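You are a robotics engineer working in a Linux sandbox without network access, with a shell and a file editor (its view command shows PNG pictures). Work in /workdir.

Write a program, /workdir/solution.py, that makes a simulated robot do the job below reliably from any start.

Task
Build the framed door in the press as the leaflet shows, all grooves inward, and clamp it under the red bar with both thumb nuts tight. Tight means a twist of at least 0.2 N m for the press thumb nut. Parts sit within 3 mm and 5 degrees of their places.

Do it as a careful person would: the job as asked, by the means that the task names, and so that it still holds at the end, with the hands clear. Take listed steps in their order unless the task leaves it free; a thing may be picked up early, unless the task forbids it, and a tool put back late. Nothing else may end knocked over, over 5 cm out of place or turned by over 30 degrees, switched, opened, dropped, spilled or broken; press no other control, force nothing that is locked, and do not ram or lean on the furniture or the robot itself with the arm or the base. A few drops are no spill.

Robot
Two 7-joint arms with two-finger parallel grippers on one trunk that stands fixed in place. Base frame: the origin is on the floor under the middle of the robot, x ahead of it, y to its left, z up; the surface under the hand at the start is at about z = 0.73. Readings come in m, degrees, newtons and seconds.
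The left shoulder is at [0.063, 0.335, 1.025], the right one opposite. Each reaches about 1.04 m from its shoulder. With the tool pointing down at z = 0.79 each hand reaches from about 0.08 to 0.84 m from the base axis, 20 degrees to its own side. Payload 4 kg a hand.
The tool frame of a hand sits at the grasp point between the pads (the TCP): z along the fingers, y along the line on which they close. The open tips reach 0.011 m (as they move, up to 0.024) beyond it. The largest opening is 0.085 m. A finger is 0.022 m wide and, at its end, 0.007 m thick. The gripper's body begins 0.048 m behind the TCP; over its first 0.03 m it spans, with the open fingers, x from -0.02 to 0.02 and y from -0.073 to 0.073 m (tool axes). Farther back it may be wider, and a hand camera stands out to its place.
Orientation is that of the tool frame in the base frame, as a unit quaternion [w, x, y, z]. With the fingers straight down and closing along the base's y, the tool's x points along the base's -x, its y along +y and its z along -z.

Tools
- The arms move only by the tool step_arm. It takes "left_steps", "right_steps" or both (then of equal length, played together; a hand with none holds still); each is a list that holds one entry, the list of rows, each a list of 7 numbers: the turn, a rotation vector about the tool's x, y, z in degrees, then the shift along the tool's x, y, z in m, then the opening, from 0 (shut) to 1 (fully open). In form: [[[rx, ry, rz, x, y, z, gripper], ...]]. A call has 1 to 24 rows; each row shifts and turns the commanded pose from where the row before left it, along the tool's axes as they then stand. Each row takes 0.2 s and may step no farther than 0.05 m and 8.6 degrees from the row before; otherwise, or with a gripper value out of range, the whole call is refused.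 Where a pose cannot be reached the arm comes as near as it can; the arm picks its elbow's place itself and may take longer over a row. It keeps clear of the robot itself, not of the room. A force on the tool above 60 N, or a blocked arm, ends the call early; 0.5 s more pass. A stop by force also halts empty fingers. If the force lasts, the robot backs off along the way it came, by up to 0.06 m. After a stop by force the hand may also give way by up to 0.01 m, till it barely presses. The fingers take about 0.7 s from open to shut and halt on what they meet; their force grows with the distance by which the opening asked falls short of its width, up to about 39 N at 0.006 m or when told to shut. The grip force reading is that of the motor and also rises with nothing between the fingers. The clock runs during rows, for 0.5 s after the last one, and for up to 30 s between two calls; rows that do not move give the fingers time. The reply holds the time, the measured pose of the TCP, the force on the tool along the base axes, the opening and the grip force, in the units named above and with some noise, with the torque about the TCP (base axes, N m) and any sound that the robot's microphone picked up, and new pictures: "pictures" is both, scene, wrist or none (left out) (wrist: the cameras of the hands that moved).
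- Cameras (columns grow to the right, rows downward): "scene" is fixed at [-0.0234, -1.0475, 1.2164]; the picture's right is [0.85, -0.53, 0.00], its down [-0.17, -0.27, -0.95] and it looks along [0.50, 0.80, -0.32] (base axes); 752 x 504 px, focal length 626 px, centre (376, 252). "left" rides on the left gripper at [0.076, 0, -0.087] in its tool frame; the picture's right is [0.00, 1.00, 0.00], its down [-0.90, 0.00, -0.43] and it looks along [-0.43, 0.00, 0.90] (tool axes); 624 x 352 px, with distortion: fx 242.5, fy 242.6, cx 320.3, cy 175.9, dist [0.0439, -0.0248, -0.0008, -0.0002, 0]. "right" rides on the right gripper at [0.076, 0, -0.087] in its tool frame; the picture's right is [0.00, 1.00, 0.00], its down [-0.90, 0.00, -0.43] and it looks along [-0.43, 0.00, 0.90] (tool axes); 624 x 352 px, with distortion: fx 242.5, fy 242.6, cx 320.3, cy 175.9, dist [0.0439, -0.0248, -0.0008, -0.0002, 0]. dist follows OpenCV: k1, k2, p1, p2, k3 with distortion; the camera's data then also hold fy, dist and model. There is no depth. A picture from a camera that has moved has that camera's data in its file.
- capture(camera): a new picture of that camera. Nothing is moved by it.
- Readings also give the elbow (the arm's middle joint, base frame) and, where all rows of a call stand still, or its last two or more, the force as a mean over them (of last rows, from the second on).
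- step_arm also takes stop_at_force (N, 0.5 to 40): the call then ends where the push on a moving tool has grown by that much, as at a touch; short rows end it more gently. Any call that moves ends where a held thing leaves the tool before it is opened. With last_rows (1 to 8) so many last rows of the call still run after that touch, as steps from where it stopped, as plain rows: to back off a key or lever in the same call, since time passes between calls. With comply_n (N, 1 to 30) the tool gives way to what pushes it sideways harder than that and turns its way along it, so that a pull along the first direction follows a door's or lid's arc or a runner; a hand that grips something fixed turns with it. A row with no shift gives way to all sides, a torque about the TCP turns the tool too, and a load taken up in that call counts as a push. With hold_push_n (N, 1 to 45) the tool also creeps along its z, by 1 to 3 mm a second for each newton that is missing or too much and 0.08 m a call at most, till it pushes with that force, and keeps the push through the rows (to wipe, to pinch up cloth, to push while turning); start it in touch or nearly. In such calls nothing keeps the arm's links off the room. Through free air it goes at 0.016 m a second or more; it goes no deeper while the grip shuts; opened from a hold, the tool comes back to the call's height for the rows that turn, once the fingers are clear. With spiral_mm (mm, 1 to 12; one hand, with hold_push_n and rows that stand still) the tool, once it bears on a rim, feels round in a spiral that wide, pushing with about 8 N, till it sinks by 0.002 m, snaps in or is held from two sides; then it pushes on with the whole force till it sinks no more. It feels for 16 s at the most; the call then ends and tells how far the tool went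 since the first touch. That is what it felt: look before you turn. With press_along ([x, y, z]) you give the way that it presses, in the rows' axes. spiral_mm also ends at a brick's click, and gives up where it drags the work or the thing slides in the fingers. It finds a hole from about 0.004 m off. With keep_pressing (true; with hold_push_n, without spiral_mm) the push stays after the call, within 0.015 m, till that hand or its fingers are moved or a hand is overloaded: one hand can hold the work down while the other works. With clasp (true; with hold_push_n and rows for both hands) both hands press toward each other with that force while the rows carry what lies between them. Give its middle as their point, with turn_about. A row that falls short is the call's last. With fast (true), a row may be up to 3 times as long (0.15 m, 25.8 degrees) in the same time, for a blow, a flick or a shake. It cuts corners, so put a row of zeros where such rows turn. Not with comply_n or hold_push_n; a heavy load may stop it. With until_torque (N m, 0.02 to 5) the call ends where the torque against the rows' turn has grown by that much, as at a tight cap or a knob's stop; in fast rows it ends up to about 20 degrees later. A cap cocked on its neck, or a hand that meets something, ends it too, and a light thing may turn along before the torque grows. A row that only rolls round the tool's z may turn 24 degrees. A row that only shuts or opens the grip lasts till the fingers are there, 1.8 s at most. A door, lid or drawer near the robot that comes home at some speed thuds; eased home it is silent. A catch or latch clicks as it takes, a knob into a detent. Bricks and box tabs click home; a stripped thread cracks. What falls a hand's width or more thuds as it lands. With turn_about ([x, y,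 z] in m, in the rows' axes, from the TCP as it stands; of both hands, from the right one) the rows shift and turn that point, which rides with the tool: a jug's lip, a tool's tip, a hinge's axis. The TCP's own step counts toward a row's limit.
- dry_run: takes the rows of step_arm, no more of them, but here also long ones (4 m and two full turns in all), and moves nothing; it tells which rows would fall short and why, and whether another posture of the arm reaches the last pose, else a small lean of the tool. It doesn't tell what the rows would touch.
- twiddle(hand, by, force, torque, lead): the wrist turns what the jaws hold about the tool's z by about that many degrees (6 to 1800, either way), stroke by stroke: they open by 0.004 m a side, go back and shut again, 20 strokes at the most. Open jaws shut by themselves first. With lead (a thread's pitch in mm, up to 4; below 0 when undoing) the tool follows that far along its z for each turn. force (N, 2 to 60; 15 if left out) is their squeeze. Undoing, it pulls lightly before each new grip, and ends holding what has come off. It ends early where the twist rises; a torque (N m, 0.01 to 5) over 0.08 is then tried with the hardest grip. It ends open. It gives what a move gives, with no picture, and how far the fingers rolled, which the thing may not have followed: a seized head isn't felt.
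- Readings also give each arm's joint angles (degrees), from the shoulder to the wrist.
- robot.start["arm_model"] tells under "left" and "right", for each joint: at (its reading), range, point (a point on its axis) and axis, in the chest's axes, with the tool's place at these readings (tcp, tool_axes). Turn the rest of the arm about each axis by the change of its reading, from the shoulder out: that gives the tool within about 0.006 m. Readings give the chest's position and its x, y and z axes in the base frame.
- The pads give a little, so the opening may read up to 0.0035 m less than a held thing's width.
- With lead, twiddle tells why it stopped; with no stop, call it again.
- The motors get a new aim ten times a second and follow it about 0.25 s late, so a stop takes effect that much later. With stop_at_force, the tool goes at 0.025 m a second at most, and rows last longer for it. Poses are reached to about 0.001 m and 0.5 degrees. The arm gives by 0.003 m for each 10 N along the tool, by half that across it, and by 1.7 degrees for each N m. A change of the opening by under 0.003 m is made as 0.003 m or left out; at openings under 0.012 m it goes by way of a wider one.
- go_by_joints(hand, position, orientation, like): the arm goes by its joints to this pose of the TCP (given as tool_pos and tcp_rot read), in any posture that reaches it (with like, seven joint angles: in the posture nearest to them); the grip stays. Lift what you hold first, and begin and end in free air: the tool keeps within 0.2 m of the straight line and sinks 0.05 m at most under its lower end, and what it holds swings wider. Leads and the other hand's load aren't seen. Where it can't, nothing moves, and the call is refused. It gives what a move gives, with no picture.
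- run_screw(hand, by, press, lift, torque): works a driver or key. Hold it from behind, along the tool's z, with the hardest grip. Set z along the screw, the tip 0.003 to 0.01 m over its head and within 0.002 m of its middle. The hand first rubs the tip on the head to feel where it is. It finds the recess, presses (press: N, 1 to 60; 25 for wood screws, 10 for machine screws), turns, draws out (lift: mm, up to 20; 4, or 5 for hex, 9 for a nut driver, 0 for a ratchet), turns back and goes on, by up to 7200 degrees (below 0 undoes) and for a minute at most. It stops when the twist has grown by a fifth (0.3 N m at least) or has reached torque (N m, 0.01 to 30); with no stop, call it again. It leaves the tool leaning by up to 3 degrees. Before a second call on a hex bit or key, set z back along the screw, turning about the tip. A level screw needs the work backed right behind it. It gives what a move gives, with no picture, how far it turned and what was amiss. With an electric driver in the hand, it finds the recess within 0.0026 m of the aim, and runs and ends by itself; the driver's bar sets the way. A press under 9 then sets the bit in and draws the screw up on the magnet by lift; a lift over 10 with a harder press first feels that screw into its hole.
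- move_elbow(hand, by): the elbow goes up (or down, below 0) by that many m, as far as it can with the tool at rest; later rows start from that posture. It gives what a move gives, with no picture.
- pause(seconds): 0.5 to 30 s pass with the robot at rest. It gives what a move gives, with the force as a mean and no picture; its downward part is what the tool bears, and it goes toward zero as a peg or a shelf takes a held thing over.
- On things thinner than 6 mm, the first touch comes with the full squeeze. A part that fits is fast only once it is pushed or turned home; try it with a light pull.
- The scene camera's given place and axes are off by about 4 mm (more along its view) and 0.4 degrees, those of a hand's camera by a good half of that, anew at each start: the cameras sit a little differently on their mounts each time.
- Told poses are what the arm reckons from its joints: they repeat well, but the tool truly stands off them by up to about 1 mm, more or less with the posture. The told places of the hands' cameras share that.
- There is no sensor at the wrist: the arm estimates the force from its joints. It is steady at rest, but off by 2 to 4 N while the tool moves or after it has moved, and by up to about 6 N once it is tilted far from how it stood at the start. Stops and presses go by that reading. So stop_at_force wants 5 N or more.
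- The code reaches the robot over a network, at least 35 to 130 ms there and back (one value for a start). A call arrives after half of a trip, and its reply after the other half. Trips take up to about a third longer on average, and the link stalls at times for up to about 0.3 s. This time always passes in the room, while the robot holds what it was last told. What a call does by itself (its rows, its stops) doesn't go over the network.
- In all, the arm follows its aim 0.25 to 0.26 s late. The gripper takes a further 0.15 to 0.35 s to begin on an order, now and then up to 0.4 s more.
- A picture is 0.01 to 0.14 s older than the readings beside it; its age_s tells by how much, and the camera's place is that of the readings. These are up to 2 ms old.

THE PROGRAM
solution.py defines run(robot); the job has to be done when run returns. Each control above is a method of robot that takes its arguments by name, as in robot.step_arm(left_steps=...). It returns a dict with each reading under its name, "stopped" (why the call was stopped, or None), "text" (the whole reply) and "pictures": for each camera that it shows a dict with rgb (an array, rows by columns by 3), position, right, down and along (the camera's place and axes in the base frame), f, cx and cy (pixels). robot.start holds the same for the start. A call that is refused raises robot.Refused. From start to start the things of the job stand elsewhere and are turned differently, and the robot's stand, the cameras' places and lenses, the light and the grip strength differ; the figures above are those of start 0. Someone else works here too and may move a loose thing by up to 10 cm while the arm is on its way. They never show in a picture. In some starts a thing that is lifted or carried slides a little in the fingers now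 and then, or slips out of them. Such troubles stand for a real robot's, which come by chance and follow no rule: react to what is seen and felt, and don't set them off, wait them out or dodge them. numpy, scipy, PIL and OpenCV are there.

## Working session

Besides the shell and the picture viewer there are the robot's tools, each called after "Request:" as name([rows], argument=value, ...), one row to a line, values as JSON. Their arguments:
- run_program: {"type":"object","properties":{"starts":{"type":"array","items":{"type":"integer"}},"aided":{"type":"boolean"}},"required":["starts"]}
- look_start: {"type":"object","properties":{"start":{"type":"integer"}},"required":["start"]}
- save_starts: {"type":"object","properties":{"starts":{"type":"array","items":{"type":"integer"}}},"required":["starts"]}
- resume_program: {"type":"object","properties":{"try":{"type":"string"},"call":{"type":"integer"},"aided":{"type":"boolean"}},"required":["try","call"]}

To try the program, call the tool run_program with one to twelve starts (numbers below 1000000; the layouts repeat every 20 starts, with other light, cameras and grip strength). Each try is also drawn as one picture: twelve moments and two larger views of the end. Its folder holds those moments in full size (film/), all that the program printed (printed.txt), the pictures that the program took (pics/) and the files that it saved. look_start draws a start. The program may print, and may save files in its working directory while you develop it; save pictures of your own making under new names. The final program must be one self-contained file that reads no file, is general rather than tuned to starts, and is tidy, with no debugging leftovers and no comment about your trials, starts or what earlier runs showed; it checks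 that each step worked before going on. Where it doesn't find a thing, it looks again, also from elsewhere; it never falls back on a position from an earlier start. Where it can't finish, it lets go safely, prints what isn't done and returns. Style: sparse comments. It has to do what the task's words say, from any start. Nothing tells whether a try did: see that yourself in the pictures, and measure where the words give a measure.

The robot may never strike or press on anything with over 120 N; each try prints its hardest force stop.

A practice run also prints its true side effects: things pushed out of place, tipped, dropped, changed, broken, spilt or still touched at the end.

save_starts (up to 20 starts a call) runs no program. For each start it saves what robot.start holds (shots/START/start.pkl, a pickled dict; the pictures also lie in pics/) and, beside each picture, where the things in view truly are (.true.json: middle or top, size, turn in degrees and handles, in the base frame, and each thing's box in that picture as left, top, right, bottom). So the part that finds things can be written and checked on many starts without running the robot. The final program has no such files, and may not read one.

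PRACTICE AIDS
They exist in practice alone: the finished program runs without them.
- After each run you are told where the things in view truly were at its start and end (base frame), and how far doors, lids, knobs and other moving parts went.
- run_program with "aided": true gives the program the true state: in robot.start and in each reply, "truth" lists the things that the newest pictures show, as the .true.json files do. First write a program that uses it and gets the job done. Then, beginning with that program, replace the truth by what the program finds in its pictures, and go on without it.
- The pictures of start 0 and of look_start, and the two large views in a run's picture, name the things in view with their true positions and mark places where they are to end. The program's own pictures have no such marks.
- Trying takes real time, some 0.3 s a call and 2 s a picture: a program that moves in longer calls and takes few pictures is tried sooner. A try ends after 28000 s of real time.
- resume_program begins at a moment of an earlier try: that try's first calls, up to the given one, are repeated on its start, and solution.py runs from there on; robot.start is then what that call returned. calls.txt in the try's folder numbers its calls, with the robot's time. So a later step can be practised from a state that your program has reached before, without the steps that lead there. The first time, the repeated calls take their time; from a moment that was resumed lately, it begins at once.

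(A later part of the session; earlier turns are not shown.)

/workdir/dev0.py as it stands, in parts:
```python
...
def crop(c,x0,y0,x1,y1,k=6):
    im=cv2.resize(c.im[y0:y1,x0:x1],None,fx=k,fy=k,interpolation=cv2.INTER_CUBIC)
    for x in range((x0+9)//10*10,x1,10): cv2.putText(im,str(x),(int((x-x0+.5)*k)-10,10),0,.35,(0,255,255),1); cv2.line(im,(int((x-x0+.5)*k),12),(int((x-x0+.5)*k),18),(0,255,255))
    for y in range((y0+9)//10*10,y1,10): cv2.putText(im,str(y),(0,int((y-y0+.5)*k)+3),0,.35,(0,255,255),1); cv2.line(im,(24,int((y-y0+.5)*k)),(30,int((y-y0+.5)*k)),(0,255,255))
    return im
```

```bash
cd /workdir && cat src/c_view* src/d_search*
```

```text
# ---------------------------------------------------------------- pictures

MOUNT = frame(np.array([[0, -0.9026, -0.4305], [1, 0, 0], [0, -0.4305, 0.9026]]), (0.076, 0, -0.087))


class View:
    """A picture with its lens, the told camera pose and the pixels that the fingers hide."""

    def __init__(self, name, picture, gap=None):
        self.name = name
        self.rgb = np.asarray(picture["rgb"], np.float32)
        self.height, self.width = self.rgb.shape[:2]
        u, _, vt = np.linalg.svd(np.c_[picture["right"], picture["down"], picture["along"]])
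        self.told = frame(u @ vt, picture["position"])
        self.pose = self.told
        self.focal = np.array([picture["f"], picture.get("fy", picture["f"])], float)
        self.centre = np.array([picture["cx"], picture["cy"]], float) - 0.5
        self.dist = np.array(picture.get("dist", np.zeros(5)), float)
        self.cast, self.tones, self.screens = (0.0, 0.0), {}, []
        self.clear = np.ones((self.height, self.width), np.uint8)
        if gap is not None:
            self.mask_fingers(gap)

    def mask_fingers(self, gap):
        g, tip = gap / 2, tip_reach(gap)
        pad = [(x, g + y, tip + z) for x in (-0.012, 0.012)
               for y, z in ((-0.0005, 0.001), (0.008, 0.001), (0.018, -0.039), (-0.0005, -0.039))]
        link = [(x, y, z) for x in (-0.012, 0.019)
                for y, z in ((g + 0.003, tip - 0.038), (g + 0.034, tip - 0.043), (0.066, -0.066), (0.009, -0.075))]
        for side, points in itertools.product((-1, 1), (pad, link)):
            outline = self.pixels(place(inv(MOUNT), np.array(points) * (1, side, 1)))
            cv2.fillConvexPoly(self.clear, cv2.convexHull(np.round(outline).astype(np.int32)), 0)
        self.clear[-14:] = 0
        self.clear = cv2.erode(self.clear, np.ones((7, 7), np.uint8))

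    def pixels(self, points):
        """Pixels of points given in the camera's frame."""
        xy = points[..., :2] / np.maximum(points[..., 2:], 1e-3)
        x, y = xy[..., 0], xy[..., 1]
        k1, k2, p1, p2, k3 = self.dist
        r2 = np.minimum(x * x + y * y, 2.8)
        gain = 1 + r2 * (k1 + r2 * (k2 + r2 * k3))
        x, y = np.clip(x, -3, 3), np.clip(y, -3, 3)
        bent = np.stack([2 * p1 * x * y + p2 * (r2 + 2 * x * x), p1 * (r2 + 2 * y * y) + 2 * p2 * x * y], -1)
        return (xy * gain[..., None] + bent) * self.focal + self.centre

    def project(self, points):
        return self.pixels(place(inv(self.pose), points))

    def rays(self, pixels):
        pixels = np.asarray(pixels, float)
        ray = np.concatenate([(pixels - self.centre) / self.focal, np.ones(pixels.shape[:-1] + (1,))], -1)
        for _ in range(8):
            ray[..., :2] += (pixels - self.pixels(ray)) / self.focal
        return ray @ self.pose[:3, :3].T

    def on_plane(self, pixels, z):
        ray, eye = self.rays(pixels), self.pose[:3, 3]
        return eye + ray * ((z - eye[2]) / np.minimum(ray[..., 2:], -1e-3))

    def shows(self, pixels, margin=4):
        u, v = np.round(pixels[..., 0]).astype(int), np.round(pixels[..., 1]).astype(int)
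        inside = (u >= margin) & (u < self.width - margin) & (v >= margin) & (v < self.height - margin)
        return inside & (self.clear[np.clip(v, 0, self.height - 1), np.clip(u, 0, self.width - 1)] > 0)


def hidden(eye, points, things, halo=0.0):
    """Which points lie behind one of the (shape, pose) things, seen from eye, or far behind and within halo (rad) of it."""
    out = np.zeros(len(points), bool)
    for shape, pose in things:
        back = inv(pose)
        start = place(back, eye)
        way = place(back, points) - start
        way[np.abs(way) < 1e-9] = 1e-9
        length = np.linalg.norm(way, axis=1)
        for lo, hi in shape.boxes:
            wider = halo * np.linalg.norm(np.clip(start, lo, hi) - start)
            for more, behind in ((-0.0004, 0.003), (wider, 0.03))[:1 + (halo > 0)]:
                a, b = (lo - more - start) / way, (hi + more - start) / way
                enter, leave = np.minimum(a, b).max(1), np.maximum(a, b).min(1)
                out |= (enter < leave) & (leave > 0) & ((1 - enter) * length > behind)
    return out


def visible(view, camera, shape, pose, others=()):
    """Indices of the samples that the view shows, with their pixels and the edge normals there."""
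    relative = inv(camera) @ pose
    eye = inv(relative)[:3, 3]
    rows = shape.samples(eye)
    toward = unit(eye - rows[:, :3])
    facing = np.maximum((toward * rows[:, 6:9]).sum(1), (toward * rows[:, 9:12]).sum(1))
    points = place(relative, rows[:, :3])
    pixels = view.pixels(points)
    along = view.pixels(place(relative, rows[:, :3] + 1e-4 * rows[:, 3:6])) - pixels
    squashed = np.linalg.norm(along, axis=1) < 0.25e-4 * view.focal[0] / np.maximum(points[:, 2], 1e-3)
    index = np.flatnonzero((facing > 0.03) & (points[:, 2] > 0.02) & view.shows(pixels) & ~squashed)
    for things, halo in (([(shape, pose), *view.screens], 0), (others, 3 / view.focal[0])):
        index = index[~hidden(camera[:3, 3], place(pose, rows[index, :3]), things, halo)] if len(index) else index
    return index, pixels[index], unit(along[index])[:, ::-1] * (1, -1), rows[index, 12]


def edge_profile(view, pixels, normals, radius):
    """Colour change per pixel across the edge, in half-pixel steps out to radius."""
    offsets = np.arange(-2 * int(radius + 2.5), 2 * int(radius + 2.5) + 1) / 2
    line = pixels[:, None] + normals[:, None] * offsets[:, None]
    along = (normals[:, ::-1] * (1, -1))[:, None]
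    colours = sum(cv2.remap(view.rgb, (line + s * along).astype(np.float32), None, cv2.INTER_CUBIC,
                            borderMode=cv2.BORDER_REPLICATE) for s in (-0.8, 0, 0.8)) / 3
    slope = ndimage.gaussian_filter1d(np.sqrt(np.maximum(colours, 0) + 40) * 26, 1.1, axis=1, order=1) * 2
    return offsets, np.linalg.norm(slope, axis=2)


def edge_offsets(view, pixels, normals, radius):
    """Distance along each normal to the likeliest edge, and that edge's strength (0 where there is none)."""
    if not len(pixels):
        return np.zeros(0), np.zeros(0)
    offsets, strength = edge_profile(view, pixels, normals, radius)
    left, middle, right = strength[:, :-2], strength[:, 1:-1], strength[:, 2:]
    offsets = offsets[1:-1]
    peak = (middle >= left) & (middle > right) & (np.abs(offsets) <= radius)
    best = np.argmax(peak * np.sqrt(middle) * np.exp(-0.5 * (offsets / radius) ** 2 * 2), 1)
    a, b, c, found = (m[np.arange(len(best)), best] for m in (left, middle, right, peak))
    return offsets[best] + 0.25 * (a - c) / np.minimum(a - 2 * b + c, -1e-6) * found, b * found


class Fit:
    """Result of adjust: the values, and per sight how many samples show and how many of them lie on an edge."""

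    def __init__(self, values, seen, matched):
        self.values, self.seen, self.matched = values, np.array(seen), np.array(matched)
        self.share = self.matched.sum() / max(self.seen.sum(), 1)


def adjust(sights, sigma, radii, others=()):
    """Fits values so that model edges meet picture edges.

    sights(values) lists (view, camera pose, shape, pose); sigma is each value's leeway about zero.
    """
    sigma = np.asarray(sigma, float)
    values, steps = np.zeros(len(sigma)), np.minimum(sigma, 1.0) * 1e-3

    def misses(x, matches):
        out = []
        for (view, camera, shape, pose), (index, target, normals, _) in zip(sights(x), matches):
            relative = inv(camera) @ pose
            points = shape.samples(inv(relative)[:3, 3])[index, :3]
            out.append(((view.pixels(place(relative, points)) - target) * normals).sum(1))
        return np.concatenate(out)

    for radius in radii:
        matches, current = [], sights(values)
        for view, camera, shape, pose in current:
            rest = [(s, p) for v, _, s, p in current if v is view and p is not pose]
            index, pixels, normals, weight = visible(view, camera, shape, pose, [*others, *rest])
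            offset, strength = edge_offsets(view, pixels, normals, radius)
            trust = weight * np.clip((strength - 3) / 15, 0, 1)
            matches.append((index, pixels + normals * offset[:, None], normals, trust))
        trust = np.concatenate([m[3] for m in matches])
        miss = misses(values, matches)
        slopes = np.array([(misses(values + d, matches) - miss) / d.sum() for d in np.diag(steps)]).T
        change = np.zeros(len(values))
        for scale in np.geomspace(radius, max(0.2 * radius, 0.35), 6):
            weight = trust / (1 + ((miss + slopes @ change) / scale) ** 2) ** 2 / 0.5 ** 2
            normal = slopes.T @ (slopes * weight[:, None]) + np.diag(sigma ** -2)
            change = -np.linalg.solve(normal, slopes.T @ (weight * miss) + values / sigma ** 2)
        values = values + change
    good = np.split((np.abs(miss + slopes @ change) < 0.8) & (trust > 0.03),
                    np.cumsum([len(m[0]) for m in matches])[:-1])
    return Fit(values, [len(g) for g in good], [g.sum() for g in good])


# ---------------------------------------------------------------- finding things

def hues(view):
    light = np.log(cv2.GaussianBlur(view.rgb, (0, 0), 0.8) + 8)
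    return light[..., 0] - light[..., 1], light[..., 1] - light[..., 2]


def bench_hue(view, z):
    """Red and yellow cast of the green bench in this camera."""
    grid = np.stack(np.meshgrid(np.arange(0.3, 0.75, 0.005), np.arange(-0.55, 0.45, 0.005), [z]), -1).reshape(-1, 3)
    pixels = view.project(grid)
    u, v = np.round(pixels[view.shows(pixels)]).astype(int).T
    red, yellow = (h[v, u] for h in hues(view))
    warm = yellow > np.median(yellow) - 0.15
    green = warm & (red <= np.percentile(red[warm], 35))
    return np.median(red[green]), np.median(yellow[green])


def ramp(x, lo, hi):
    return np.clip((x - lo) / (hi - lo), 0, 1)


def tone_map(view, tone):
    """How well each pixel has the named colour, from 0 to 1. Wood and brass may glare so that their hue is lost."""
    if tone not in view.tones:
        red, yellow = (h - c for h, c in zip(hues(view), view.cast))
        match = {
            "wood": lambda: (ramp(red, 0.09, 0.16) * ramp(red, 0.68, 0.58)
                             * ramp(yellow, 0.58, 0.48) * ramp(yellow, -0.04, 0.02)),
            "dark wood": lambda: ramp(red, 0.27, 0.36) * ramp(yellow, 0.08, 0.14) * ramp(yellow, 0.62, 0.5),
            "red": lambda: ramp(red, 0.45, 0.6) * ramp(yellow, 0.3, 0.2),
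            "brass": lambda: ramp(yellow, 0.3, 0.42) * ramp(yellow - red, 0.03, 0.13),
            "blue": lambda: ramp(yellow, -0.14, -0.24),
            "white": lambda: (ramp(red, 0.01, 0.05) * ramp(red, 0.22, 0.16)
                              * ramp(yellow, 0.08, 0.03) * ramp(yellow, -0.2, -0.14)),
        }[tone]()
        if tone in ("wood", "brass"):
            brightest = view.rgb[..., int(tone == "brass")]
            match = np.maximum(match, ramp(brightest, 232, 250) * ramp(yellow, -0.1, -0.04) * ramp(red, -0.03, 0.02))
        view.tones[tone] = match.astype(np.float32)
    return view.tones[tone]


def tone_share(views, shape, pose, others=()):
    """Mean colour match of a thing's spots over the views that show them."""
    points, values = place(pose, shape.spots), []
    for view in views:
        pixels = view.project(points)
        u, v = np.round(pixels[view.shows(pixels) & ~hidden(view.pose[:3, 3], points, others)]).astype(int).T
        values += list(tone_map(view, shape.tone)[v, u])
    return np.mean(values) if values else 0.0


class Plan:
    """The views, laid onto level planes over a patch of the bench."""

    def __init__(self, views, lo, hi, cell):
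        self.views, self.cell = views, cell
        self.xs, self.ys = (np.arange(a, b, cell) for a, b in zip(lo, hi))
        self.cache = {}

    def lookups(self, z):
        key = round(z, 3)
        if key not in self.cache:
            rough = np.stack(np.meshgrid(self.xs[0] + 4 * self.cell * np.arange(len(self.xs) // 4 + 2),
                                         self.ys[0] + 4 * self.cell * np.arange(len(self.ys) // 4 + 2),
                                         [z], indexing="ij"), -1)[:, :, 0]
            fine = np.stack(np.meshgrid(np.arange(len(self.ys)) / 4, np.arange(len(self.xs)) / 4), -1)
            self.cache[key] = []
            for view in self.views:
                pixels = cv2.remap(view.project(rough).astype(np.float32), fine.astype(np.float32), None, cv2.INTER_LINEAR)
                seen = view.shows(pixels) & (view.pose[2, 3] > z + 0.04)
                if seen.any():
                    self.cache[key].append((view, pixels, seen))
        return self.cache[key]

    def mean(self, z, layer, unseen):
        total, count = unseen * 0.2, np.full((len(self.xs), len(self.ys)), 0.2, np.float32)
        for view, pixels, seen in self.lookups(z):
            total, count = total + layer(view, pixels) * seen, count + seen
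        return (total / count).astype(np.float32)

    def tone(self, z, tone, unseen=0.6):
        return self.mean(z, lambda view, pixels: cv2.remap(tone_map(view, tone), pixels, None, cv2.INTER_LINEAR), unseen)

    def edges(self, z, bins):
        """Edge strength for each direction of the edge."""
        def layer(view, pixels):
            flat = cv2.remap(cv2.GaussianBlur(np.sqrt(view.rgb + 40) * 26, (0, 0), 0.6), pixels, None, cv2.INTER_LINEAR)
            gx, gy = (cv2.Sobel(flat, cv2.CV_32F, *d, scale=1 / 8) for d in ((0, 1), (1, 0)))
            xx, xy, yy = (gx * gx).sum(2), (gx * gy).sum(2), (gy * gy).sum(2)
            power = xx + yy + 1e-6
            strength = ramp(np.sqrt(power), 2, 12)
            return np.array([strength * (0.5 + ((yy - xx) * np.cos(a) / 2 - xy * np.sin(a)) / power) ** 3
                             for a in np.arange(bins, dtype=np.float32) * 2 * np.pi / bins])
        return self.mean(z, layer, 0.25) * np.ones((bins, 1, 1), np.float32)


def candidates(views, shape, rest, lo, hi, yaws, count=4, cell=0.002, edge_z=None):
    """Likeliest poses of a thing that lies as rest does, shifted into the patch lo..hi and turned by one of yaws."""
    bins = 12
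    points, tangents = place(rest, shape.rows[:, :3]), shape.rows[:, 3:6] @ rest[:3, :3].T
    edge_z = points[:, 2].max() if edge_z is None else edge_z
    keep = np.flatnonzero((np.abs(points[:, 2] - edge_z) < 0.0008) & (np.abs(tangents[:, 2]) < 0.1))
    keep = keep[np.linspace(0, len(keep) - 1, min(len(keep), 120)).astype(int)]
    points, tangents, spots = points[keep], tangents[keep], place(rest, shape.spots)
    pad = int(np.linalg.norm(np.r_[points, spots][:, :2], axis=1).max() / cell) + 2
    plan = Plan(views, np.array(lo) - pad * cell, np.array(hi) + pad * cell, cell)
    tones = {z: plan.tone(z, shape.tone) for z in set(spots[:, 2].round(3))}
    edges = ndimage.gaussian_filter(plan.edges(edge_z, bins), (0, 0.6, 0.6))
    nx, ny = len(plan.xs) - 2 * pad, len(plan.ys) - 2 * pad
    best, best_yaw = np.zeros((nx, ny)), np.zeros((nx, ny))
    for yaw in yaws:
        spin = turn(EZ, yaw)
        cells = np.round(place(spin, spots)[:, :2] / cell).astype(int) + pad
        colour = sum(tones[z][i:i + nx, j:j + ny] for (i, j), z in zip(cells, spots[:, 2].round(3))) / len(spots)
        i, j = np.nonzero(colour > max(0.62, colour.max() - 0.3))
        cells = np.round(place(spin, points)[:, :2] / cell).astype(int) + pad
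        heading = np.round((np.degrees(np.arctan2(tangents[:, 1], tangents[:, 0])) + yaw) / 180 * bins).astype(int) % bins
        score = edges[heading, i[:, None] + cells[:, 0], j[:, None] + cells[:, 1]].mean(1) * colour[i, j] ** 2
        better = score > best[i, j]
        best[i[better], j[better]], best_yaw[i[better], j[better]] = score[better], yaw
    i, j = np.nonzero((best > 0) & (best == ndimage.maximum_filter(best, 7)))
    order = np.argsort(-best[i, j])[:count]
    return [level(plan.xs[a + pad], plan.ys[b + pad], 0, best_yaw[a, b]) @ rest for a, b in zip(i[order], j[order])]


def refine(views, shape, pose, others=(), leeway=(0.004, 0.004, 0.001, 0.01, 0.01, 4), radii=(4, 3, 2, 1.5)):
    """Edge fit of a pose; leeway is given along and about the base axes."""
    def at(x):
        return moved(shift(*pose[:3, 3]) @ twist([0, 0, 0, *x[3:]]) @ frame(pose[:3, :3]), x[:3])

    views = [v for v in views if len(visible(v, v.pose, shape, pose, others)[0]) > 8]
    if not views:
        return pose, Fit(np.zeros(6), [0], [0])
    fit = adjust(lambda x: [(v, v.pose, shape, at(x)) for v in views], leeway, radii, others)
    return at(fit.values), fit


def edge_tensor(view):
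    """Per pixel, the squares and the product of the x and y parts of an edge's normal, scaled by its strength up to 1."""
    if "edges" not in view.tones:
        light = cv2.GaussianBlur(np.sqrt(view.rgb + 40) * 26, (0, 0), 0.7)
        gx, gy = (cv2.Sobel(light, cv2.CV_32F, *d, scale=1 / 8) for d in ((1, 0), (0, 1)))
        tensor = np.stack([(gx * gx).sum(2), 2 * (gx * gy).sum(2), (gy * gy).sum(2)], -1)
        power = tensor[..., :1] + tensor[..., 2:] + 1e-6
        tensor = tensor * ramp(np.sqrt(power), 2, 12) / power * view.clear[..., None]
        view.tones["edges"] = cv2.GaussianBlur(tensor, (0, 0), 0.9)
    return view.tones["edges"]


def pose_scores(views, shape, poses, usual, others=()):
    """For poses near the usual one: how well the outline meets edges in the pictures while the flat faces meet none."""
    poses, score, total = np.array(poses, np.float32), np.zeros(len(poses)), 30
    for view in views:
        eye, relative = place(inv(usual), view.pose[:3, 3]), inv(view.pose).astype(np.float32) @ poses
        index, _, normals, weight = visible(view, view.pose, shape, usual, others)
        keep = np.unique(np.linspace(0, len(index) - 1, min(len(index), 110)).astype(int))
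        (nx, ny), flat = normals[keep].T, shape.flat_points(eye, view.focal[0])
        flat = flat[~hidden(view.pose[:3, 3], place(usual, flat), [*others, *view.screens], 3 / view.focal[0])]
        points = np.r_[shape.samples(eye)[index[keep], :3], flat].astype(np.float32)
        weights = np.r_[np.c_[nx * nx - 0.3, nx * ny, ny * ny - 0.3] * weight[keep, None],
                        np.tile([-1, 0, -1], (len(flat), 1))]
        if len(keep):
            pixels = view.pixels(np.einsum("pij,sj->psi", relative[:, :3, :3], points) + relative[:, None, :3, 3])
            score += (cv2.remap(edge_tensor(view), pixels.astype(np.float32), None, cv2.INTER_LINEAR) * weights).sum((1, 2))
            total += len(keep)
    return score / total
```

```bash
cd /workdir && cat src/f_arm* src/g_bench*
```

```text
# ---------------------------------------------------------------- an arm

FULL_GAP = 0.085


def nearest_on(poses, pose):
    """The point of a string of poses that lies nearest to pose."""
    way = [blend(a, b, s) for a, b in zip(poses, poses[1:]) for s in np.linspace(0, 1, 21)]
    return min(way, key=lambda p: np.linalg.norm(untwist(inv(p) @ pose) * (1, 1, 1, 0.001, 0.001, 0.001)))


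class Arm:
    """Moves one hand to absolute poses and keeps its latest readings."""

    def __init__(self, robot, name):
        self.robot, self.name = robot, name
        self.side = 1 if name == "left" else -1
        first, second = robot.start["arm_model"][name]["point"][:2]
        self.shoulder = np.add(robot.start["chest position"], (*first[:2], second[2]))
        self.offset, self.camera_error = np.zeros(3), np.eye(4)
        self.opening, self.cast = FULL_GAP, (0.0, 0.0)
        self.load, self.shunned = None, []
        self.read(robot.start)
        self.aim, self.lens = self.tool, self.view

    def read(self, reply):
        w, x, y, z = reply[self.name + "_tcp_rot"]
        self.tool = frame(Rotation.from_quat([x, y, z, w]).as_matrix(), reply[self.name + "_tool_pos"] + self.offset)
        self.gap, self.force = reply[self.name + "_finger_gap"], np.array(reply[self.name + "_wrist_force"])
        self.joints, self.elbow = reply[self.name + "_joint angles"], np.array(reply[self.name + "_elbow"])
        self.stopped = reply.get("stopped") or reply.get(self.name + " hand out of reach, approached as far as the arm can")
        picture = reply.get("pictures", {}).get(self.name)
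        self.view = None
        if picture is not None:
            self.view = View(self.name, picture, self.gap)
            self.tool = frame(self.view.told[:3, :3] @ MOUNT[:3, :3].T, self.tool[:3, 3])
            self.view.tool, self.view.cast = self.tool, self.cast
            self.view.pose = self.tool @ MOUNT @ self.camera_error
        self.stance = stance_of(self.tool, self.unwound_azimuth(stance_of(self.tool)) - self.side * self.joints[6])

    def call(self, control, **arguments):
        try:
            self.read(getattr(self.robot, control)(**arguments))
        except self.robot.Refused as refusal:
            raise Trouble("the robot refused: %s" % refusal) from None

    def unwound_azimuth(self, stance):
        """The azimuth at which the last joint stands at the middle of its travel."""
        wrist = pose_of(stance)[:3] @ (0, 0, -WRIST, 1)
        return np.degrees(np.arctan2(*(wrist - self.shoulder)[1::-1])) + 180 + self.side * 165

    def unwound(self, stance):
        """The same stance with the azimuth that lies within the last joint's travel."""
        middle = self.unwound_azimuth(stance)
        return np.r_[stance[:3], middle + wrap(stance[3] - middle), stance[4]]

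    def forearm(self, wrist):
        """The way from the raised elbow to the wrist."""
        length = np.linalg.norm(wrist - self.shoulder)
        along = (wrist - self.shoulder) / length
        sag = np.arccos(np.clip((length ** 2 + FOREARM ** 2 - UPPER_ARM ** 2) / (2 * length * FOREARM), -1, 1))
        return along * np.cos(sag) - unit(EZ - along * along[2]) * np.sin(sag)

    def ease(self, stance):
        """How far (about in m) a stance is from the arm's limits; below 0 it is out of reach."""
        pose = pose_of(stance)
        wrist = pose[:3, 3] - WRIST * pose[:3, 2]
        reach = wrist - self.shoulder
        length = np.linalg.norm(reach)
        bend = np.degrees(np.arccos(np.clip(self.forearm(wrist) @ pose[:3, 2], -1, 1)))
        wound = stance[3] - np.degrees(np.arctan2(reach[1], reach[0])) - 180 - self.side * 165
        return min(length - 0.27, 0.731 - length, (112 - bend) * 0.004, (181 - abs(wound)) * 0.002, reach[0] - 0.1)

    def over(self, stance, rise):
        """The stance raised by rise, and by a little more if the arm reaches that."""
        higher = raised(stance, rise + 0.013)
        return higher if self.ease(higher) > 0 else raised(stance, rise)

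    def body(self):
        """The hand and forearm as solids."""
        hand, forearm = Shape(), Shape()
        hand.boxes = [*hand_boxes(self.gap), np.array([(-0.042, -0.042, -WRIST - 0.05), (0.042, 0.042, -0.1)])]
        wrist = place(self.tool, -WRIST * EZ)
        along = unit(self.elbow - wrist)
        across = unit(np.cross(along, EY))
        forearm.solid((-0.045, -0.045, 0), (0.045, 0.045, FOREARM + 0.05))
        return [(hand, self.tool), (forearm, frame(np.c_[across, np.cross(along, across), along], wrist))]

    def steps(self, poses):
        rows, last = [], self.aim
        for pose in poses:
            d = untwist(inv(last) @ pose)
            rows.append([*map(float, d[3:]), *map(float, d[:3]), min(self.opening / FULL_GAP, 1.0)])
            last = pose
        return {self.name + "_steps": [rows]}

    def play(self, poses, look=False, touching=False, **options):
        """One row for each pose. Returns why it stopped or fell short, or None."""
        poses = list(poses) + [poses[-1]] * (2 if look else 0)
        while poses:
            part, poses = poses[:24], poses[24:]
            travel = np.linalg.norm(untwist(inv(self.aim) @ part[-1]) * (1, 1, 1, 0.004, 0.004, 0.004))
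            self.call("step_arm", **self.steps(part), **options, pictures="wrist" if look and not poses else "none")
            miss = untwist(inv(part[-1]) @ self.tool)
            if not self.stopped:
                self.aim = part[-1]
                if not touching and np.linalg.norm(miss[:3]) < 0.004 and np.linalg.norm(miss[3:]) < 1.5:
                    self.aim = blend(self.aim, self.tool, float(np.clip(0.15 + 3 * travel, 0, 0.6)))
            elif "row's line" in self.stopped:
                self.aim = nearest_on([self.aim, *part], self.tool)
            else:
                self.aim = self.tool
            if self.load and self.gap < self.load.width - 0.003:
                hand, self.load = self.load, None
                hand.thing.pose = hand.part()
                raise Trouble("the %s slipped out of the fingers" % hand.thing.name)
            if self.stopped:
                return self.stopped
        return None

    def towards(self, goal, step=0.02):
        d = untwist(inv(self.aim) @ goal)
        count = int(max(np.linalg.norm(d[:3]) / step, np.linalg.norm(d[3:]) / min(6.0, step * 600)) - 1e-6) + 1
        return [blend(self.aim, goal, (i + 1) / count) for i in range(count)]

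    def line(self, goal, step=0.02, **options):
        """Straight to a pose nearby."""
        return self.play(self.towards(goal, step), **options)

    def path(self, stances, step=0.036, degrees=7.5, pauses=1):
        last = stance_of(self.aim, self.stance[3])
        poses = self.towards(pose_of(last)) if abs(self.aim[2, 1]) > 0.03 else []
        for stance in stances:
            count = int(max(np.linalg.norm((stance - last)[:3]) / step, np.linalg.norm((stance - last)[3:]) / degrees)) + 1
            poses += [pose_of(last)] * pauses * bool(poses) + [pose_of(s) for s in np.linspace(last, stance, count + 1)[1:]]
            last = stance
        return poses

    def falls_short(self, stances):
        """The robot's own word on a string of stances: why it would fall short, or None."""
        steps = self.steps(self.path(stances, 0.2, 35, 0)[:24])
        try:
            return self.robot.dry_run(**steps).get(self.name + " hand would fall short")
        except self.robot.Refused:
            return None

    def push(self, home, limit, beyond=0.0015):
        """Presses straight down, keeping side forces off, till the tool rests at height home or bears limit (N).

        Returns whether it met something firm.
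        """
        start, rest, base = self.tool[:3, 3], self.force * (1, 1, 0), self.aim
        inward = unit((self.shoulder - start) * (1, 1, 0))
        sunk, last = np.zeros(3), np.inf
        for _ in range(30):
            force, z = self.force - rest, self.tool[2, 3]
            if force[2] > limit - 2 or z < home - beyond or (z < home + 0.001 and last - z < 0.0005 and force[2] > 12):
                break
            down, last = np.clip((limit - force[2]) / 2500, 0.002, 0.006), z
            sunk += (0.6 * (start - self.tool[:3, 3]) + force / 4000) * (1, 1, 0) + down * (0.25 * inward - EZ)
            stopped = self.play([blend(self.aim, moved(base, sunk), 0.5), moved(base, sunk)], touching=True)
            trace(self, start, sunk, home)
            if stopped:
                break
        firm = self.force[2] > 12
        self.line(moved(base, EZ * (self.tool[2, 3] - base[2, 3])), 0.008, touching=True)
        return firm

    def wound(self, degrees):
        """Whether the wrist is turned over, or the upper arm rolled by more than so much from elbow up."""
        return abs(self.joints[2]) > degrees or abs(self.joints[4]) > 130 or self.joints[5] < 0

    def unwind(self, stance):
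        """Goes by the joints to a stance high over the bench, in the usual posture."""
        pose = pose_of(stance)
        x, y, z, w = Rotation.from_matrix(pose[:3, :3]).as_quat()
        self.call("go_by_joints", hand=self.name, position=(pose[:3, 3] - self.offset).tolist(), orientation=[w, x, y, z],
                  like=[-28, 12, 0, 76, 0, 92, 127])
        self.aim = self.tool

    def set_gap(self, opening, **options):
        self.opening = opening
        return self.play([self.aim], **options)

    def look(self):
        self.play([self.aim], look=True, touching=True)
        return self.view

    def twiddle(self, degrees, torque, pitch):
        """Turns what stands between the fingers. Returns the twist (N m) that ended it, or 0."""
        self.load = None
        self.call("twiddle", hand=self.name, by=degrees, force=30, torque=torque, lead=pitch * 1000 * np.sign(degrees))
        self.aim, self.opening = self.tool, self.gap
        say('twiddle', self.stopped, mm([self.tool[2, 3] - 0.969]))
        told = re.search(r"([\d.]+) N m", self.stopped or "")
        return torque if "torque asked for" in (self.stopped or "") else float(told.group(1)) if told else 0.0


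# ---------------------------------------------------------------- the bench

WALL_BEHIND = 0.222
# Viewpoints: ahead of the press, out to the arm's side, over the bench, then the hand's spin and lean.
TOUR = ((-0.14, 0.24, 0.35, 0, 0), (-0.02, 0.42, 0.37, 25, 0), (-0.08, 0.16, 0.35, 90, 0),
        (-0.02, 0.22, 0.35, 180, -25), (-0.05, 0.0, 0.32, 180, -35), (-0.06, 0.14, 0.33, 250, 10))
# Name: shape, how it rests on the bench, how many, turns to try, share of its edges that must show.
KIT = {
    "leaflet": (LEAFLET, shift(), 1, np.arange(-115, -65, 1.5), 0.5),
    "holder": (HOLDER, shift(z=HOLDER_H / 2), 1, np.arange(0, 360, 3), 0.72),
    "bar": (BAR, shift(z=BAR_H / 2), 1, np.arange(0, 180, 1), 0.72),
    "lower stile": (LOWER_STILE, shift(z=STILE_H / 2), 1, np.arange(0, 180, 1.5), 0.77),
    "upper stile": (UPPER_STILE, shift(z=STILE_H / 2), 1, np.arange(0, 180, 1.5), 0.72),
    "panel": (PANEL, shift(z=SLOT_FLOOR + PANEL_H / 2), 1, np.arange(0, 180, 1.5), 0.6),
    "rail": (RAIL, shift(z=RAIL_H / 2), 2, np.arange(0, 360, 7.5), 0.68),
    "tenon": (TENON, shift(z=SLOT_FLOOR + TENON_H / 2), 4, np.arange(0, 180, 15), 0.6),
    "nut": (NUT, shift(z=NUT_H / 2), 2, [0], 0.62),
}


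def apart(shape, a, b):
    """The farthest that a corner of the shape moves from pose a to pose b."""
    points = corners([np.array([shape.lo, shape.hi])])
    return np.linalg.norm(place(a, points) - place(b, points), axis=1).max()


def lowest(shape, pose):
    return place(pose, shape.rows[:, :3])[:, 2].min()


def tumbled(shape, pose):
    """The poses that are hard to tell from this one."""
    if shape is NUT:
        head, turns = place(pose, 0.003 * EZ), itertools.product((53, 90), range(0, 360, 30))
        return [level(*head, yaw) @ turn(EY, tilt) @ shift(z=-0.003) for tilt, yaw in ((0, 0), (180, 0), *turns)]
    return [pose @ turn(EY, 180)] if shape in (RAIL, LOWER_STILE, UPPER_STILE) else []


def tidied(shape, pose, floor):
    """The same pose, level and on the bench if it nearly is, the right way up if that makes no odds."""
    if shape is NUT:
        pose = pose @ turn(EZ, np.degrees(np.arctan2(pose[2, 1], pose[2, 0])))
    elif pose[2, 2] < 0 and shape not in (LOWER_STILE, UPPER_STILE):
        pose = pose @ turn(EX, 180)
    flat = aligned(pose, EZ)
    high = lowest(shape, flat) - floor
    return moved(flat, -high * EZ * (high < 0.004)) if apart(shape, pose, flat) < 0.003 else pose


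class Thing:
    """A fixed thing stays where it is; a handled one may lie anyhow."""

    def __init__(self, name, shape, pose):
        self.name, self.shape, self.pose = name, shape, pose
        self.fixed, self.handled = name in ("press", "stand"), False
        boxes = list(shape.boxes) if shape in (PRESS, LEAFLET) else [(shape.lo, shape.hi)]
        boxes += [(a[0] - (r, r, 0.01), a[-1] + (r, r, 0.004 + 0.9 * r)) for a, r in shape.rods if shape is PRESS]
        self.skin = skin(boxes, 0.014 if shape is LEAFLET else 0.008)
        self.skins = [skin([box], 0.008) for box in boxes] if shape is PRESS else [self.skin]

    def holds(self, point):
        """Whether the point lies well inside it."""
        depth = -box_distance(place(inv(self.pose), [point]).T, np.array(self.shape.boxes))[0]
        return self.name not in ("holder", "stand") and depth > 0.002

    def overlaps(self, other):
        if {self.name, other.name} in ({"tenon", "holder"}, {"panel", "stand"}):
            return False
        return min(box_distance(place(inv(b.pose) @ a.pose, np.r_[a.skin, a.shape.spots]).T, np.array(b.shape.boxes)).min()
                   for a, b in ((self, other), (other, self))) < -0.0025


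class Bench:
    """Both arms and all that is known about the things before them."""

    def __init__(self, robot):
        self.robot = robot
        self.arms = [Arm(robot, name) for name in HANDS]
        self.things, self.lost, self.press = [], [], None
        self.z, self.calibrated = 0.73, False

    def other(self, arm):
        return self.arms[arm is self.arms[0]]

    def front(self):
        return self.press.pose[0, 3] - WALL_BEHIND + 0.05

    def loose(self, name):
        return [t for t in self.things if t.name == name and not t.fixed]

    def solids(self, *without):
        return [(t.shape, t.pose) for t in self.things if t not in without]

    def space(self, arm, gap=None, load=None, grip=None, without=(), rises=(0,), ground=None):
        """Free space for an arm; load is a thing held at grip. The other hand counts as raised by each of rises.

        The fingers may touch whatever is at the height ground.
        """
        clouds = [place(t.pose, cloud) for t in self.things if t is not load and t not in without for cloud in t.skins]
        clouds = [cloud[cloud[:, 2] > ground + 0.004] for cloud in clouds] if ground else clouds
        if len(rises):
            body = np.vstack([place(pose, skin([(lo - 0.012, hi + 0.012) for lo, hi in shape.boxes], 0.025))
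                              for shape, pose in self.other(arm).body()])
            clouds.append(np.vstack([body + rise * EZ for rise in rises]))
        boxes = []
        if load is not None:
            size = load.shape.hi - load.shape.lo
            cuts = np.linspace(0, 1, int(size.max() / 0.03) + 2)
            axis = np.eye(3)[np.argmax(size)] * size
            for a, b in zip(cuts, cuts[1:]):
                piece = place(grip, corners([np.array([load.shape.lo + a * axis, load.shape.hi - (1 - b) * axis])]))
                boxes.append((piece.min(0), piece.max(0)))
        wall = self.press.pose[0, 3] + WALL_BEHIND if self.press else 0.75
        return Space(arm, clouds, ground - 0.005 if ground else self.z, wall, arm.opening if gap is None else gap, boxes)

    def way(self, arm, stance):
        """A way that is free and that the arm can follow, or None. A load is kept low and over the bench if it can be."""
        hand, start = arm.load, stance_of(arm.aim, arm.stance[3])
        space = self.space(arm, hand.width, hand.thing, hand.grip) if hand else self.space(arm)
        for cruise, front in ((0, self.front()) if hand else (self.z + 0.17, 0), (self.z + 0.35, 0)):
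            way = space.route(start, stance, cruise, front)
            short = way and arm.falls_short(way)
            say('   way', arm.name, stance.round(2), short) if short or not way else 0
            if not short:
                return way
        return None

    def go(self, arm, stance, way=None, **options):
        """Takes a hand to a stance by a free way; the other hand makes room if it must."""
        way = way or self.way(arm, stance)
        if way is None and not self.other(arm).load and self.park(self.other(arm), True):
            way = self.way(arm, stance)
        if way is None:
            arm.shunned.append(stance)
            raise Trouble("no free way for the %s hand" % arm.name)
        if arm.play(arm.path(way), **options):
            raise Trouble("the %s hand was stopped: %s" % (arm.name, arm.stopped))

    def park(self, arm, alone=False):
        """Takes a hand out to its side, if alone then without moving the other one. Returns whether it moved."""
        stance = np.array([0.4, arm.side * 0.52, self.z + 0.42, 180 + arm.side * 90, 0])
        if np.linalg.norm(arm.stance[:3] - stance[:3]) < 0.02:
            return False
        way = self.way(arm, stance)
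        if way is None and not alone and self.park(self.other(arm), True):
            way = self.way(arm, stance)
        if way is None and alone:
            return False
        stuck = way is None or arm.play(arm.path(way))
        if stuck and arm.stance[2] < stance[2] - 0.05:
            above = np.r_[0.8 * arm.stance[:2] + 0.2 * stance[:2], stance[2], arm.stance[3], 0]
            arm.play(arm.path(self.way(arm, above) or [raised(arm.stance, stance[2] - arm.stance[2])]))
            if arm.stance[2] < stance[2] - 0.12:
                raise Trouble("the %s hand can't be raised" % arm.name)
        if stuck or arm.wound(35):
            say('   unwind', arm.name, np.round(arm.joints))
            arm.unwind(stance)
        return True

    def watch(self, arm, thing, pose, rises=(0,), elsewhere=False):
        """Takes a hand to where its camera sees, from the front, the thing and the ends of its foot at pose."""
        shape = thing.shape
        foot = [(u, 0, shape.lo[2] + z) for u in (shape.lo[0], shape.hi[0]) for z in (0.03, 0.012, -0.003)]
        marks = place(pose, foot) - EX * (shape.hi[1] + 0.006)
        points, options = np.r_[marks, place(thing.pose, shape.spots)], []
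        solids = [*self.solids(thing), *self.other(arm).body()]
        present = unit(place(arm.tool, MOUNT[:3, 3]) - marks.mean(0))
        arm.opening = FULL_GAP
        space = self.space(arm, rises=rises)
        for side, slope, distance, skew in itertools.product(range(-30, 91, 15), (58, 48, 38),
                                                             (0.18, 0.23, 0.29, 0.36, 0.44), (0, -25, 25)):
            azimuth = 180 - arm.side * side
            eye = place(downward(marks.mean(0), azimuth, slope), -distance * EZ)
            aim = downward((0, 0, 0), azimuth + skew, slope - 12)
            stance = arm.unwound(np.r_[eye - place(aim, MOUNT[:3, 3]), azimuth + skew, slope - 12])
            if arm.ease(stance) > 0.012 and space.clearance(pose_of(stance)) > 0.022:
                framed = arm.lens.shows(arm.lens.pixels(place(inv(pose_of(stance) @ MOUNT), points)), 12)
                unseen = hidden(eye, points, solids) | ~framed
                cost = distance * 6 + abs(side) / 70 + (58 - slope) / 50 + abs(skew) / 120
                cost += 3 * (elsewhere and unit(eye - marks.mean(0)) @ present > 0.92)
                options.append((cost + 3 * unseen[:len(marks)].mean() + 1.5 * unseen[len(marks):].mean(), stance))
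        for _, stance in sorted(options, key=lambda option: option[0])[:12]:
            way = self.way(arm, stance)
            if way:
                return self.go(arm, stance, way)

    def tour(self, arm, variant=0):
        """Pictures of this arm's half of the bench and of the press, from high up and from several sides."""
        x, y = self.press.pose[:2, 3]
        rng, views = np.random.default_rng(variant), []
        self.park(self.other(arm))
        arm.opening = FULL_GAP
        for dx, dy, dz, spin, lean in TOUR:
            stance = np.array([x + dx, y + arm.side * dy, self.z + dz, 180 + arm.side * spin, lean])
            if variant:
                stance += rng.uniform(-1, 1, 5) * (0.08, 0.1, 0, 0, 8)
            for _ in range(30):
                if arm.ease(stance) > 0.02:
                    break
                stance[:2] += 0.1 * ((0.42, arm.side * 0.25) - stance[:2])
            way = self.way(arm, stance)
            if way:
                self.go(arm, stance, way, look=True)
                views.append(arm.view)
        return views

    def find_press(self):
        for arm in self.arms:
            arm.cast = arm.view.cast = bench_hue(arm.view, self.z)
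        views = [arm.view for arm in self.arms]
        for y in (-0.1, 0.15, -0.3, None):
            for pose in candidates(views, PRESS, shift(z=self.z + BASE_H), (0.35, -0.4), (0.8, 0.25),
                                   np.arange(70, 110, 1.5), 2, edge_z=self.z + BASE_H + GUIDE_H):
                pose, fit = refine(views, PRESS, pose, leeway=(0.004, 0.004, 0.001, 0.01, 0.01, 3))
                if fit.share > 0.4 and fit.matched.sum() > 300:
                    self.press = Thing("press", PRESS, pose)
                    self.things.append(self.press)
                    return
            if y is not None:
                arm = self.arms[y < 0]
                self.park(self.other(arm))
                self.go(arm, np.array([0.45, y, self.z + 0.38, 180, 0]), look=True)
                views.append(arm.view)
        raise Trouble("the press is not to be seen")

    def calibrate(self, views):
        """Finds how each camera sits on its hand, and how far each hand stands off its reading."""
        def sights(x):
            pose = moved(self.press.pose @ turn(EZ, x[3]), x[:3])
            own = dict(zip(HANDS, np.split(x[4:], 2)))
            return [(v, moved(v.tool, own[v.name][6:]) @ MOUNT @ twist(own[v.name][:6]), PRESS, pose) for v in views]

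        fit = adjust(sights, [0.004, 0.004, 0.001, 1] + ([0.003] * 3 + [0.3] * 3 + [0.0007] * 3) * 2, (5, 3, 2, 1.5, 1.5))
        if fit.share < 0.55:
            return
        for view, camera, _, pose in sights(fit.values):
            view.pose = camera
        self.press.pose, self.z, self.calibrated = pose, pose[2, 3] - BASE_H, True
        for arm, own in zip(self.arms, np.split(fit.values[4:], 2)):
            arm.camera_error, arm.offset = twist(own[:6]), own[6:]
            arm.tool, arm.aim = moved(arm.tool, arm.offset), moved(arm.aim, arm.offset)

    def recognise(self, name, pose, views, leeway):
        """The thing fitted to the views, with the share of its edges that show and how well its colour does."""
        shape = KIT[name][0]
        pose, fit = refine(views, shape, pose, self.solids(), leeway)
        thing = Thing(name, shape, pose)
        thing.share, thing.support = fit.share * (fit.matched.sum() > 100), 2 * fit.matched.sum() - fit.seen.sum()
        thing.tone = tone_share(views, shape, pose, self.solids())
        return thing

    def find_standing(self, name, count, views, poses):
        """Finds up to count things of one kind that stand as they are laid out, at the poses or elsewhere."""
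        (shape, rest, _, yaws, need), (x, y) = KIT[name], self.press.pose[:2, 3]
        depth, cell, edge_z = (0.12, 0.004, self.z) if shape is LEAFLET else (0.0, 0.002, None)
        leeway = (0.006, 0.006, 0.001, 0.01, 0.01, 4) if shape is LEAFLET else (0.004, 0.004, 0.0004, 0.01, 0.01, 4)
        likely = candidates(views, shape, shift(z=self.z) @ rest, (x - 0.26, y - 0.72),
                            (x + WALL_BEHIND - depth, y + 0.72), yaws, 30, cell, edge_z)
        poses = poses + [pose for pose in likely if not any(t.holds(pose[:3, 3]) for t in self.things)][:count + 4]
        poses += [pose @ turn(EZ, 180) for pose in poses if shape is RAIL]
        poses += [pose @ shift(y=off) for pose in poses for off in (-0.005, 0.005) if shape is LOWER_STILE]
        for thing in sorted((self.recognise(name, pose, views, leeway) for pose in poses), key=lambda t: -t.share * t.tone):
            clear = thing.share > need and thing.share * thing.tone > 0.8 * need
            sunk = thing.pose[2, 3] < self.z + rest[2, 3] - 0.0025
            if count and clear and not sunk and not any(map(thing.overlaps, self.things)):
                self.things.append(thing)
                count -= 1

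    def find_stray(self, name, views, poses):
        """Finds a part that may lie anyhow, at one of the poses or elsewhere."""
        shape, (x, y) = KIT[name][0], self.press.pose[:2, 3]
        lo, hi = np.array([(x - 0.26, y - 0.72, self.z), (x + WALL_BEHIND, y + 0.72, self.z + 0.26)])
        poses = poses + strays(views, shape, self.solids(), lo, hi)
        others = [t for t in self.things if not t.fixed or t.name == name]

        def best(poses):
            things = [self.recognise(name, pose, views, (0.003, 0.003, 0.003, 6, 6, 6)) for pose in poses]
            return max((t for t in things if t.tone > 0.8 and not any(map(t.overlaps, others))), default=None,
                       key=lambda t: t.support * (lowest(shape, t.pose) > self.z - 0.003))

        thing = best(poses)
        thing = thing and best([thing.pose, *tumbled(shape, thing.pose)])
        say('   stray', name, thing and (thing.pose[:3, 3].round(3), thing.pose[2, :3].round(2), round(thing.share, 2), thing.support, round(thing.tone, 2)))
        if thing and thing.share > 0.68:
            thing.pose, thing.handled = tidied(shape, thing.pose, self.z), True
            self.things.append(thing)

    def missing(self):
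        return [name for name, kind in KIT.items() for _ in range(kind[2] - sum(t.name == name for t in self.things))]

    def find_kit(self, views):
        """Finds all loose things anew."""
        before, self.things = [t for t in self.things if not t.fixed] + self.lost, [t for t in self.things if t.fixed]
        for name in KIT:
            count = self.missing().count(name) - sum(t.name == name and t.handled for t in before)
            if count:
                self.find_standing(name, count, views, [t.pose for t in before if t.name == name and not t.handled])
        for panel in self.loose("panel"):
            self.things = [t for t in self.things if t.name != "stand"]
            self.things.append(Thing("stand", STAND, level(*panel.pose[:2, 3], self.z + STAND_H / 2, yaw_of(panel.pose))))
        for name in self.missing():
            if name not in ("leaflet", "holder"):
                self.find_stray(name, views, [t.pose for t in before if t.name == name])
        self.lost = []
        for name in KIT:
            self.lost += [t for t in before if t.name == name and t.handled][:self.missing().count(name)]

    def survey(self):
        """Looks over the whole bench, again and from elsewhere while something is missing."""
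        views = []
        for variant in range(3):
            arms = sorted(self.arms, key=lambda a: -abs(a.stance[1] - a.side * 0.52))
            fresh = [view for arm in arms for view in self.tour(arm, variant)]
            if not self.calibrated:
                self.calibrate(fresh)
            if self.calibrated:
                views = views + fresh if variant > 1 else fresh
                self.find_kit(views)
                surveyed(self, views, self.missing())
            if not self.missing():
                break
        if not self.calibrated:
            raise Trouble("the cameras don't agree on the press")

    def shifted(self, view):
        """A loose thing that the view doesn't show where it was last seen, or None."""
        for thing in self.things:
            spots, others = place(thing.pose, thing.shape.spots), [*self.solids(thing), *view.screens]
            shown = view.shows(view.project(spots)) & ~hidden(view.pose[:3, 3], spots, others)
            near = np.linalg.norm(thing.pose[:3, 3] - view.pose[:3, 3]) < 0.16 + 2 * np.linalg.norm(thing.shape.hi)
            if not thing.fixed and near and shown.mean() > 0.5 and tone_share([view], thing.shape, thing.pose, others) < 0.3:
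                return thing
        return None
```

```bash
cd /workdir && python - <<'E'
from PIL import Image, ImageDraw
r='runs/035_start110/pics/'
S=Image.new('RGB',(1500,1260))
for i,n in enumerate(['245_left','248_left','257_left']):
    im=Image.open(r+n+'.png').convert('RGB').crop((190,30,490,282)).resize((500,420),Image.LANCZOS); ImageDraw.Draw(im).text((4,4),n,fill=(255,255,0)); S.paste(im,(i*500,0))
for i,n in enumerate(['244_right','247_right','256_right']):
    im=Image.open(r+n+'.png').convert('RGB').crop((220,0,420,336)).resize((500,840),Image.LANCZOS); ImageDraw.Draw(im).text((4,4),n,fill=(255,255,0)); S.paste(im,(i*500,420))
S.save('v/a.png')
E
grep -n "HOLDS" -A12 src/h_plan* | head -40
```

```text
6:HOLDS = {
7-    "lower stile": ((0.032,), (0, -0.02, 0.02), 0.04),
8-    "upper stile": ((0.032,), (0, -0.02, 0.02), 0.04),
9-    "tenon": ((0.015, 0.0115), (0,), 0.035),
10-    "rail": ((0.032, 0.022), (0, -0.008, 0.008), 0.03),
11-    "panel": ((0.028,), (0,), 0.04),
12-    "bar": ((0.018, 0.013, 0.009), (0, -0.02, 0.02), 0.03),
13-    "nut": ((0.013,), (0,), 0.03),
14-}
15-SPARE, RELEASE, WIDEST, STEEPEST = 0.011, 0.008, 0.06, 0.5
16-ANY_LEAN = range(-49, 50, 4)
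17-
18-
--
38:    depths, offsets, _ = HOLDS[thing.name]
39-    if not upright(rest):
40-        depths = min(size[up] - 0.001, 0.032) * np.array([1, 0.6])
41-        offsets = min(size[along] / 4, 0.02) * np.array([0, -1, 1]) if size[along] > 0.03 else [0]
42-    over = level(*rest[:3, 3], np.degrees(np.arctan2(rest[1, along], rest[0, along])))
43-    body = hand_boxes(0)[:5]
44-    for depth, offset, side, lean in itertools.product(depths, offsets, (0, 180), leans):
45-        slant = np.radians(lean)
46-        tip = over @ shift(offset, 0, size[up] / 2 - depth + 0.011 * abs(np.sin(slant))) @ turn(EZ, side)
47-        grip = inv(tip @ downward((-0.35 * depth * np.tan(slant), 0, 0), 0, lean) @ shift(z=-tip_reach(size[across]))) @ rest
48-        if np.linalg.norm(grip[:3, 3]) < lever and box_distance(place(grip, thing.skin[::3]).T, body).min() > 0.004:
49-            yield abs(lean - 3) / 50 + abs(offset) * 10 + 2 * (1 - depth / depths[0]) + 0.3 * (across != 1), grip
50-
--
141:        taking = [Station(bench, arm, thing, HOLDS[thing.name][2] + 0.015, SPARE) for arm in bench.arms]
142-        moves += all_moves(list(zip(taking, leaving)), thing, thing.pose, likenesses(thing.shape, goal), leans)
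143-    return best_first(moves)
144-
145-
146-def pressing_pose(bench, thing, point, rise, sides=(0, 180), way=0 * EZ):
147-    """The arm and tool pose that put the shut finger tips' lowest edge on a point of the thing, with room along way."""
148-    options = []
149-    for arm in bench.arms:
150-        station = Station(bench, arm, thing, rise, 0)
151-        for side, lean in itertools.product(sides, (a for a in ANY_LEAN if abs(a) > 6)):
152-            tool = downward(point, yaw_of(thing.pose) + side, lean) @ shift(-0.0105 * np.sign(lean), 0, -tip_reach(0))
```

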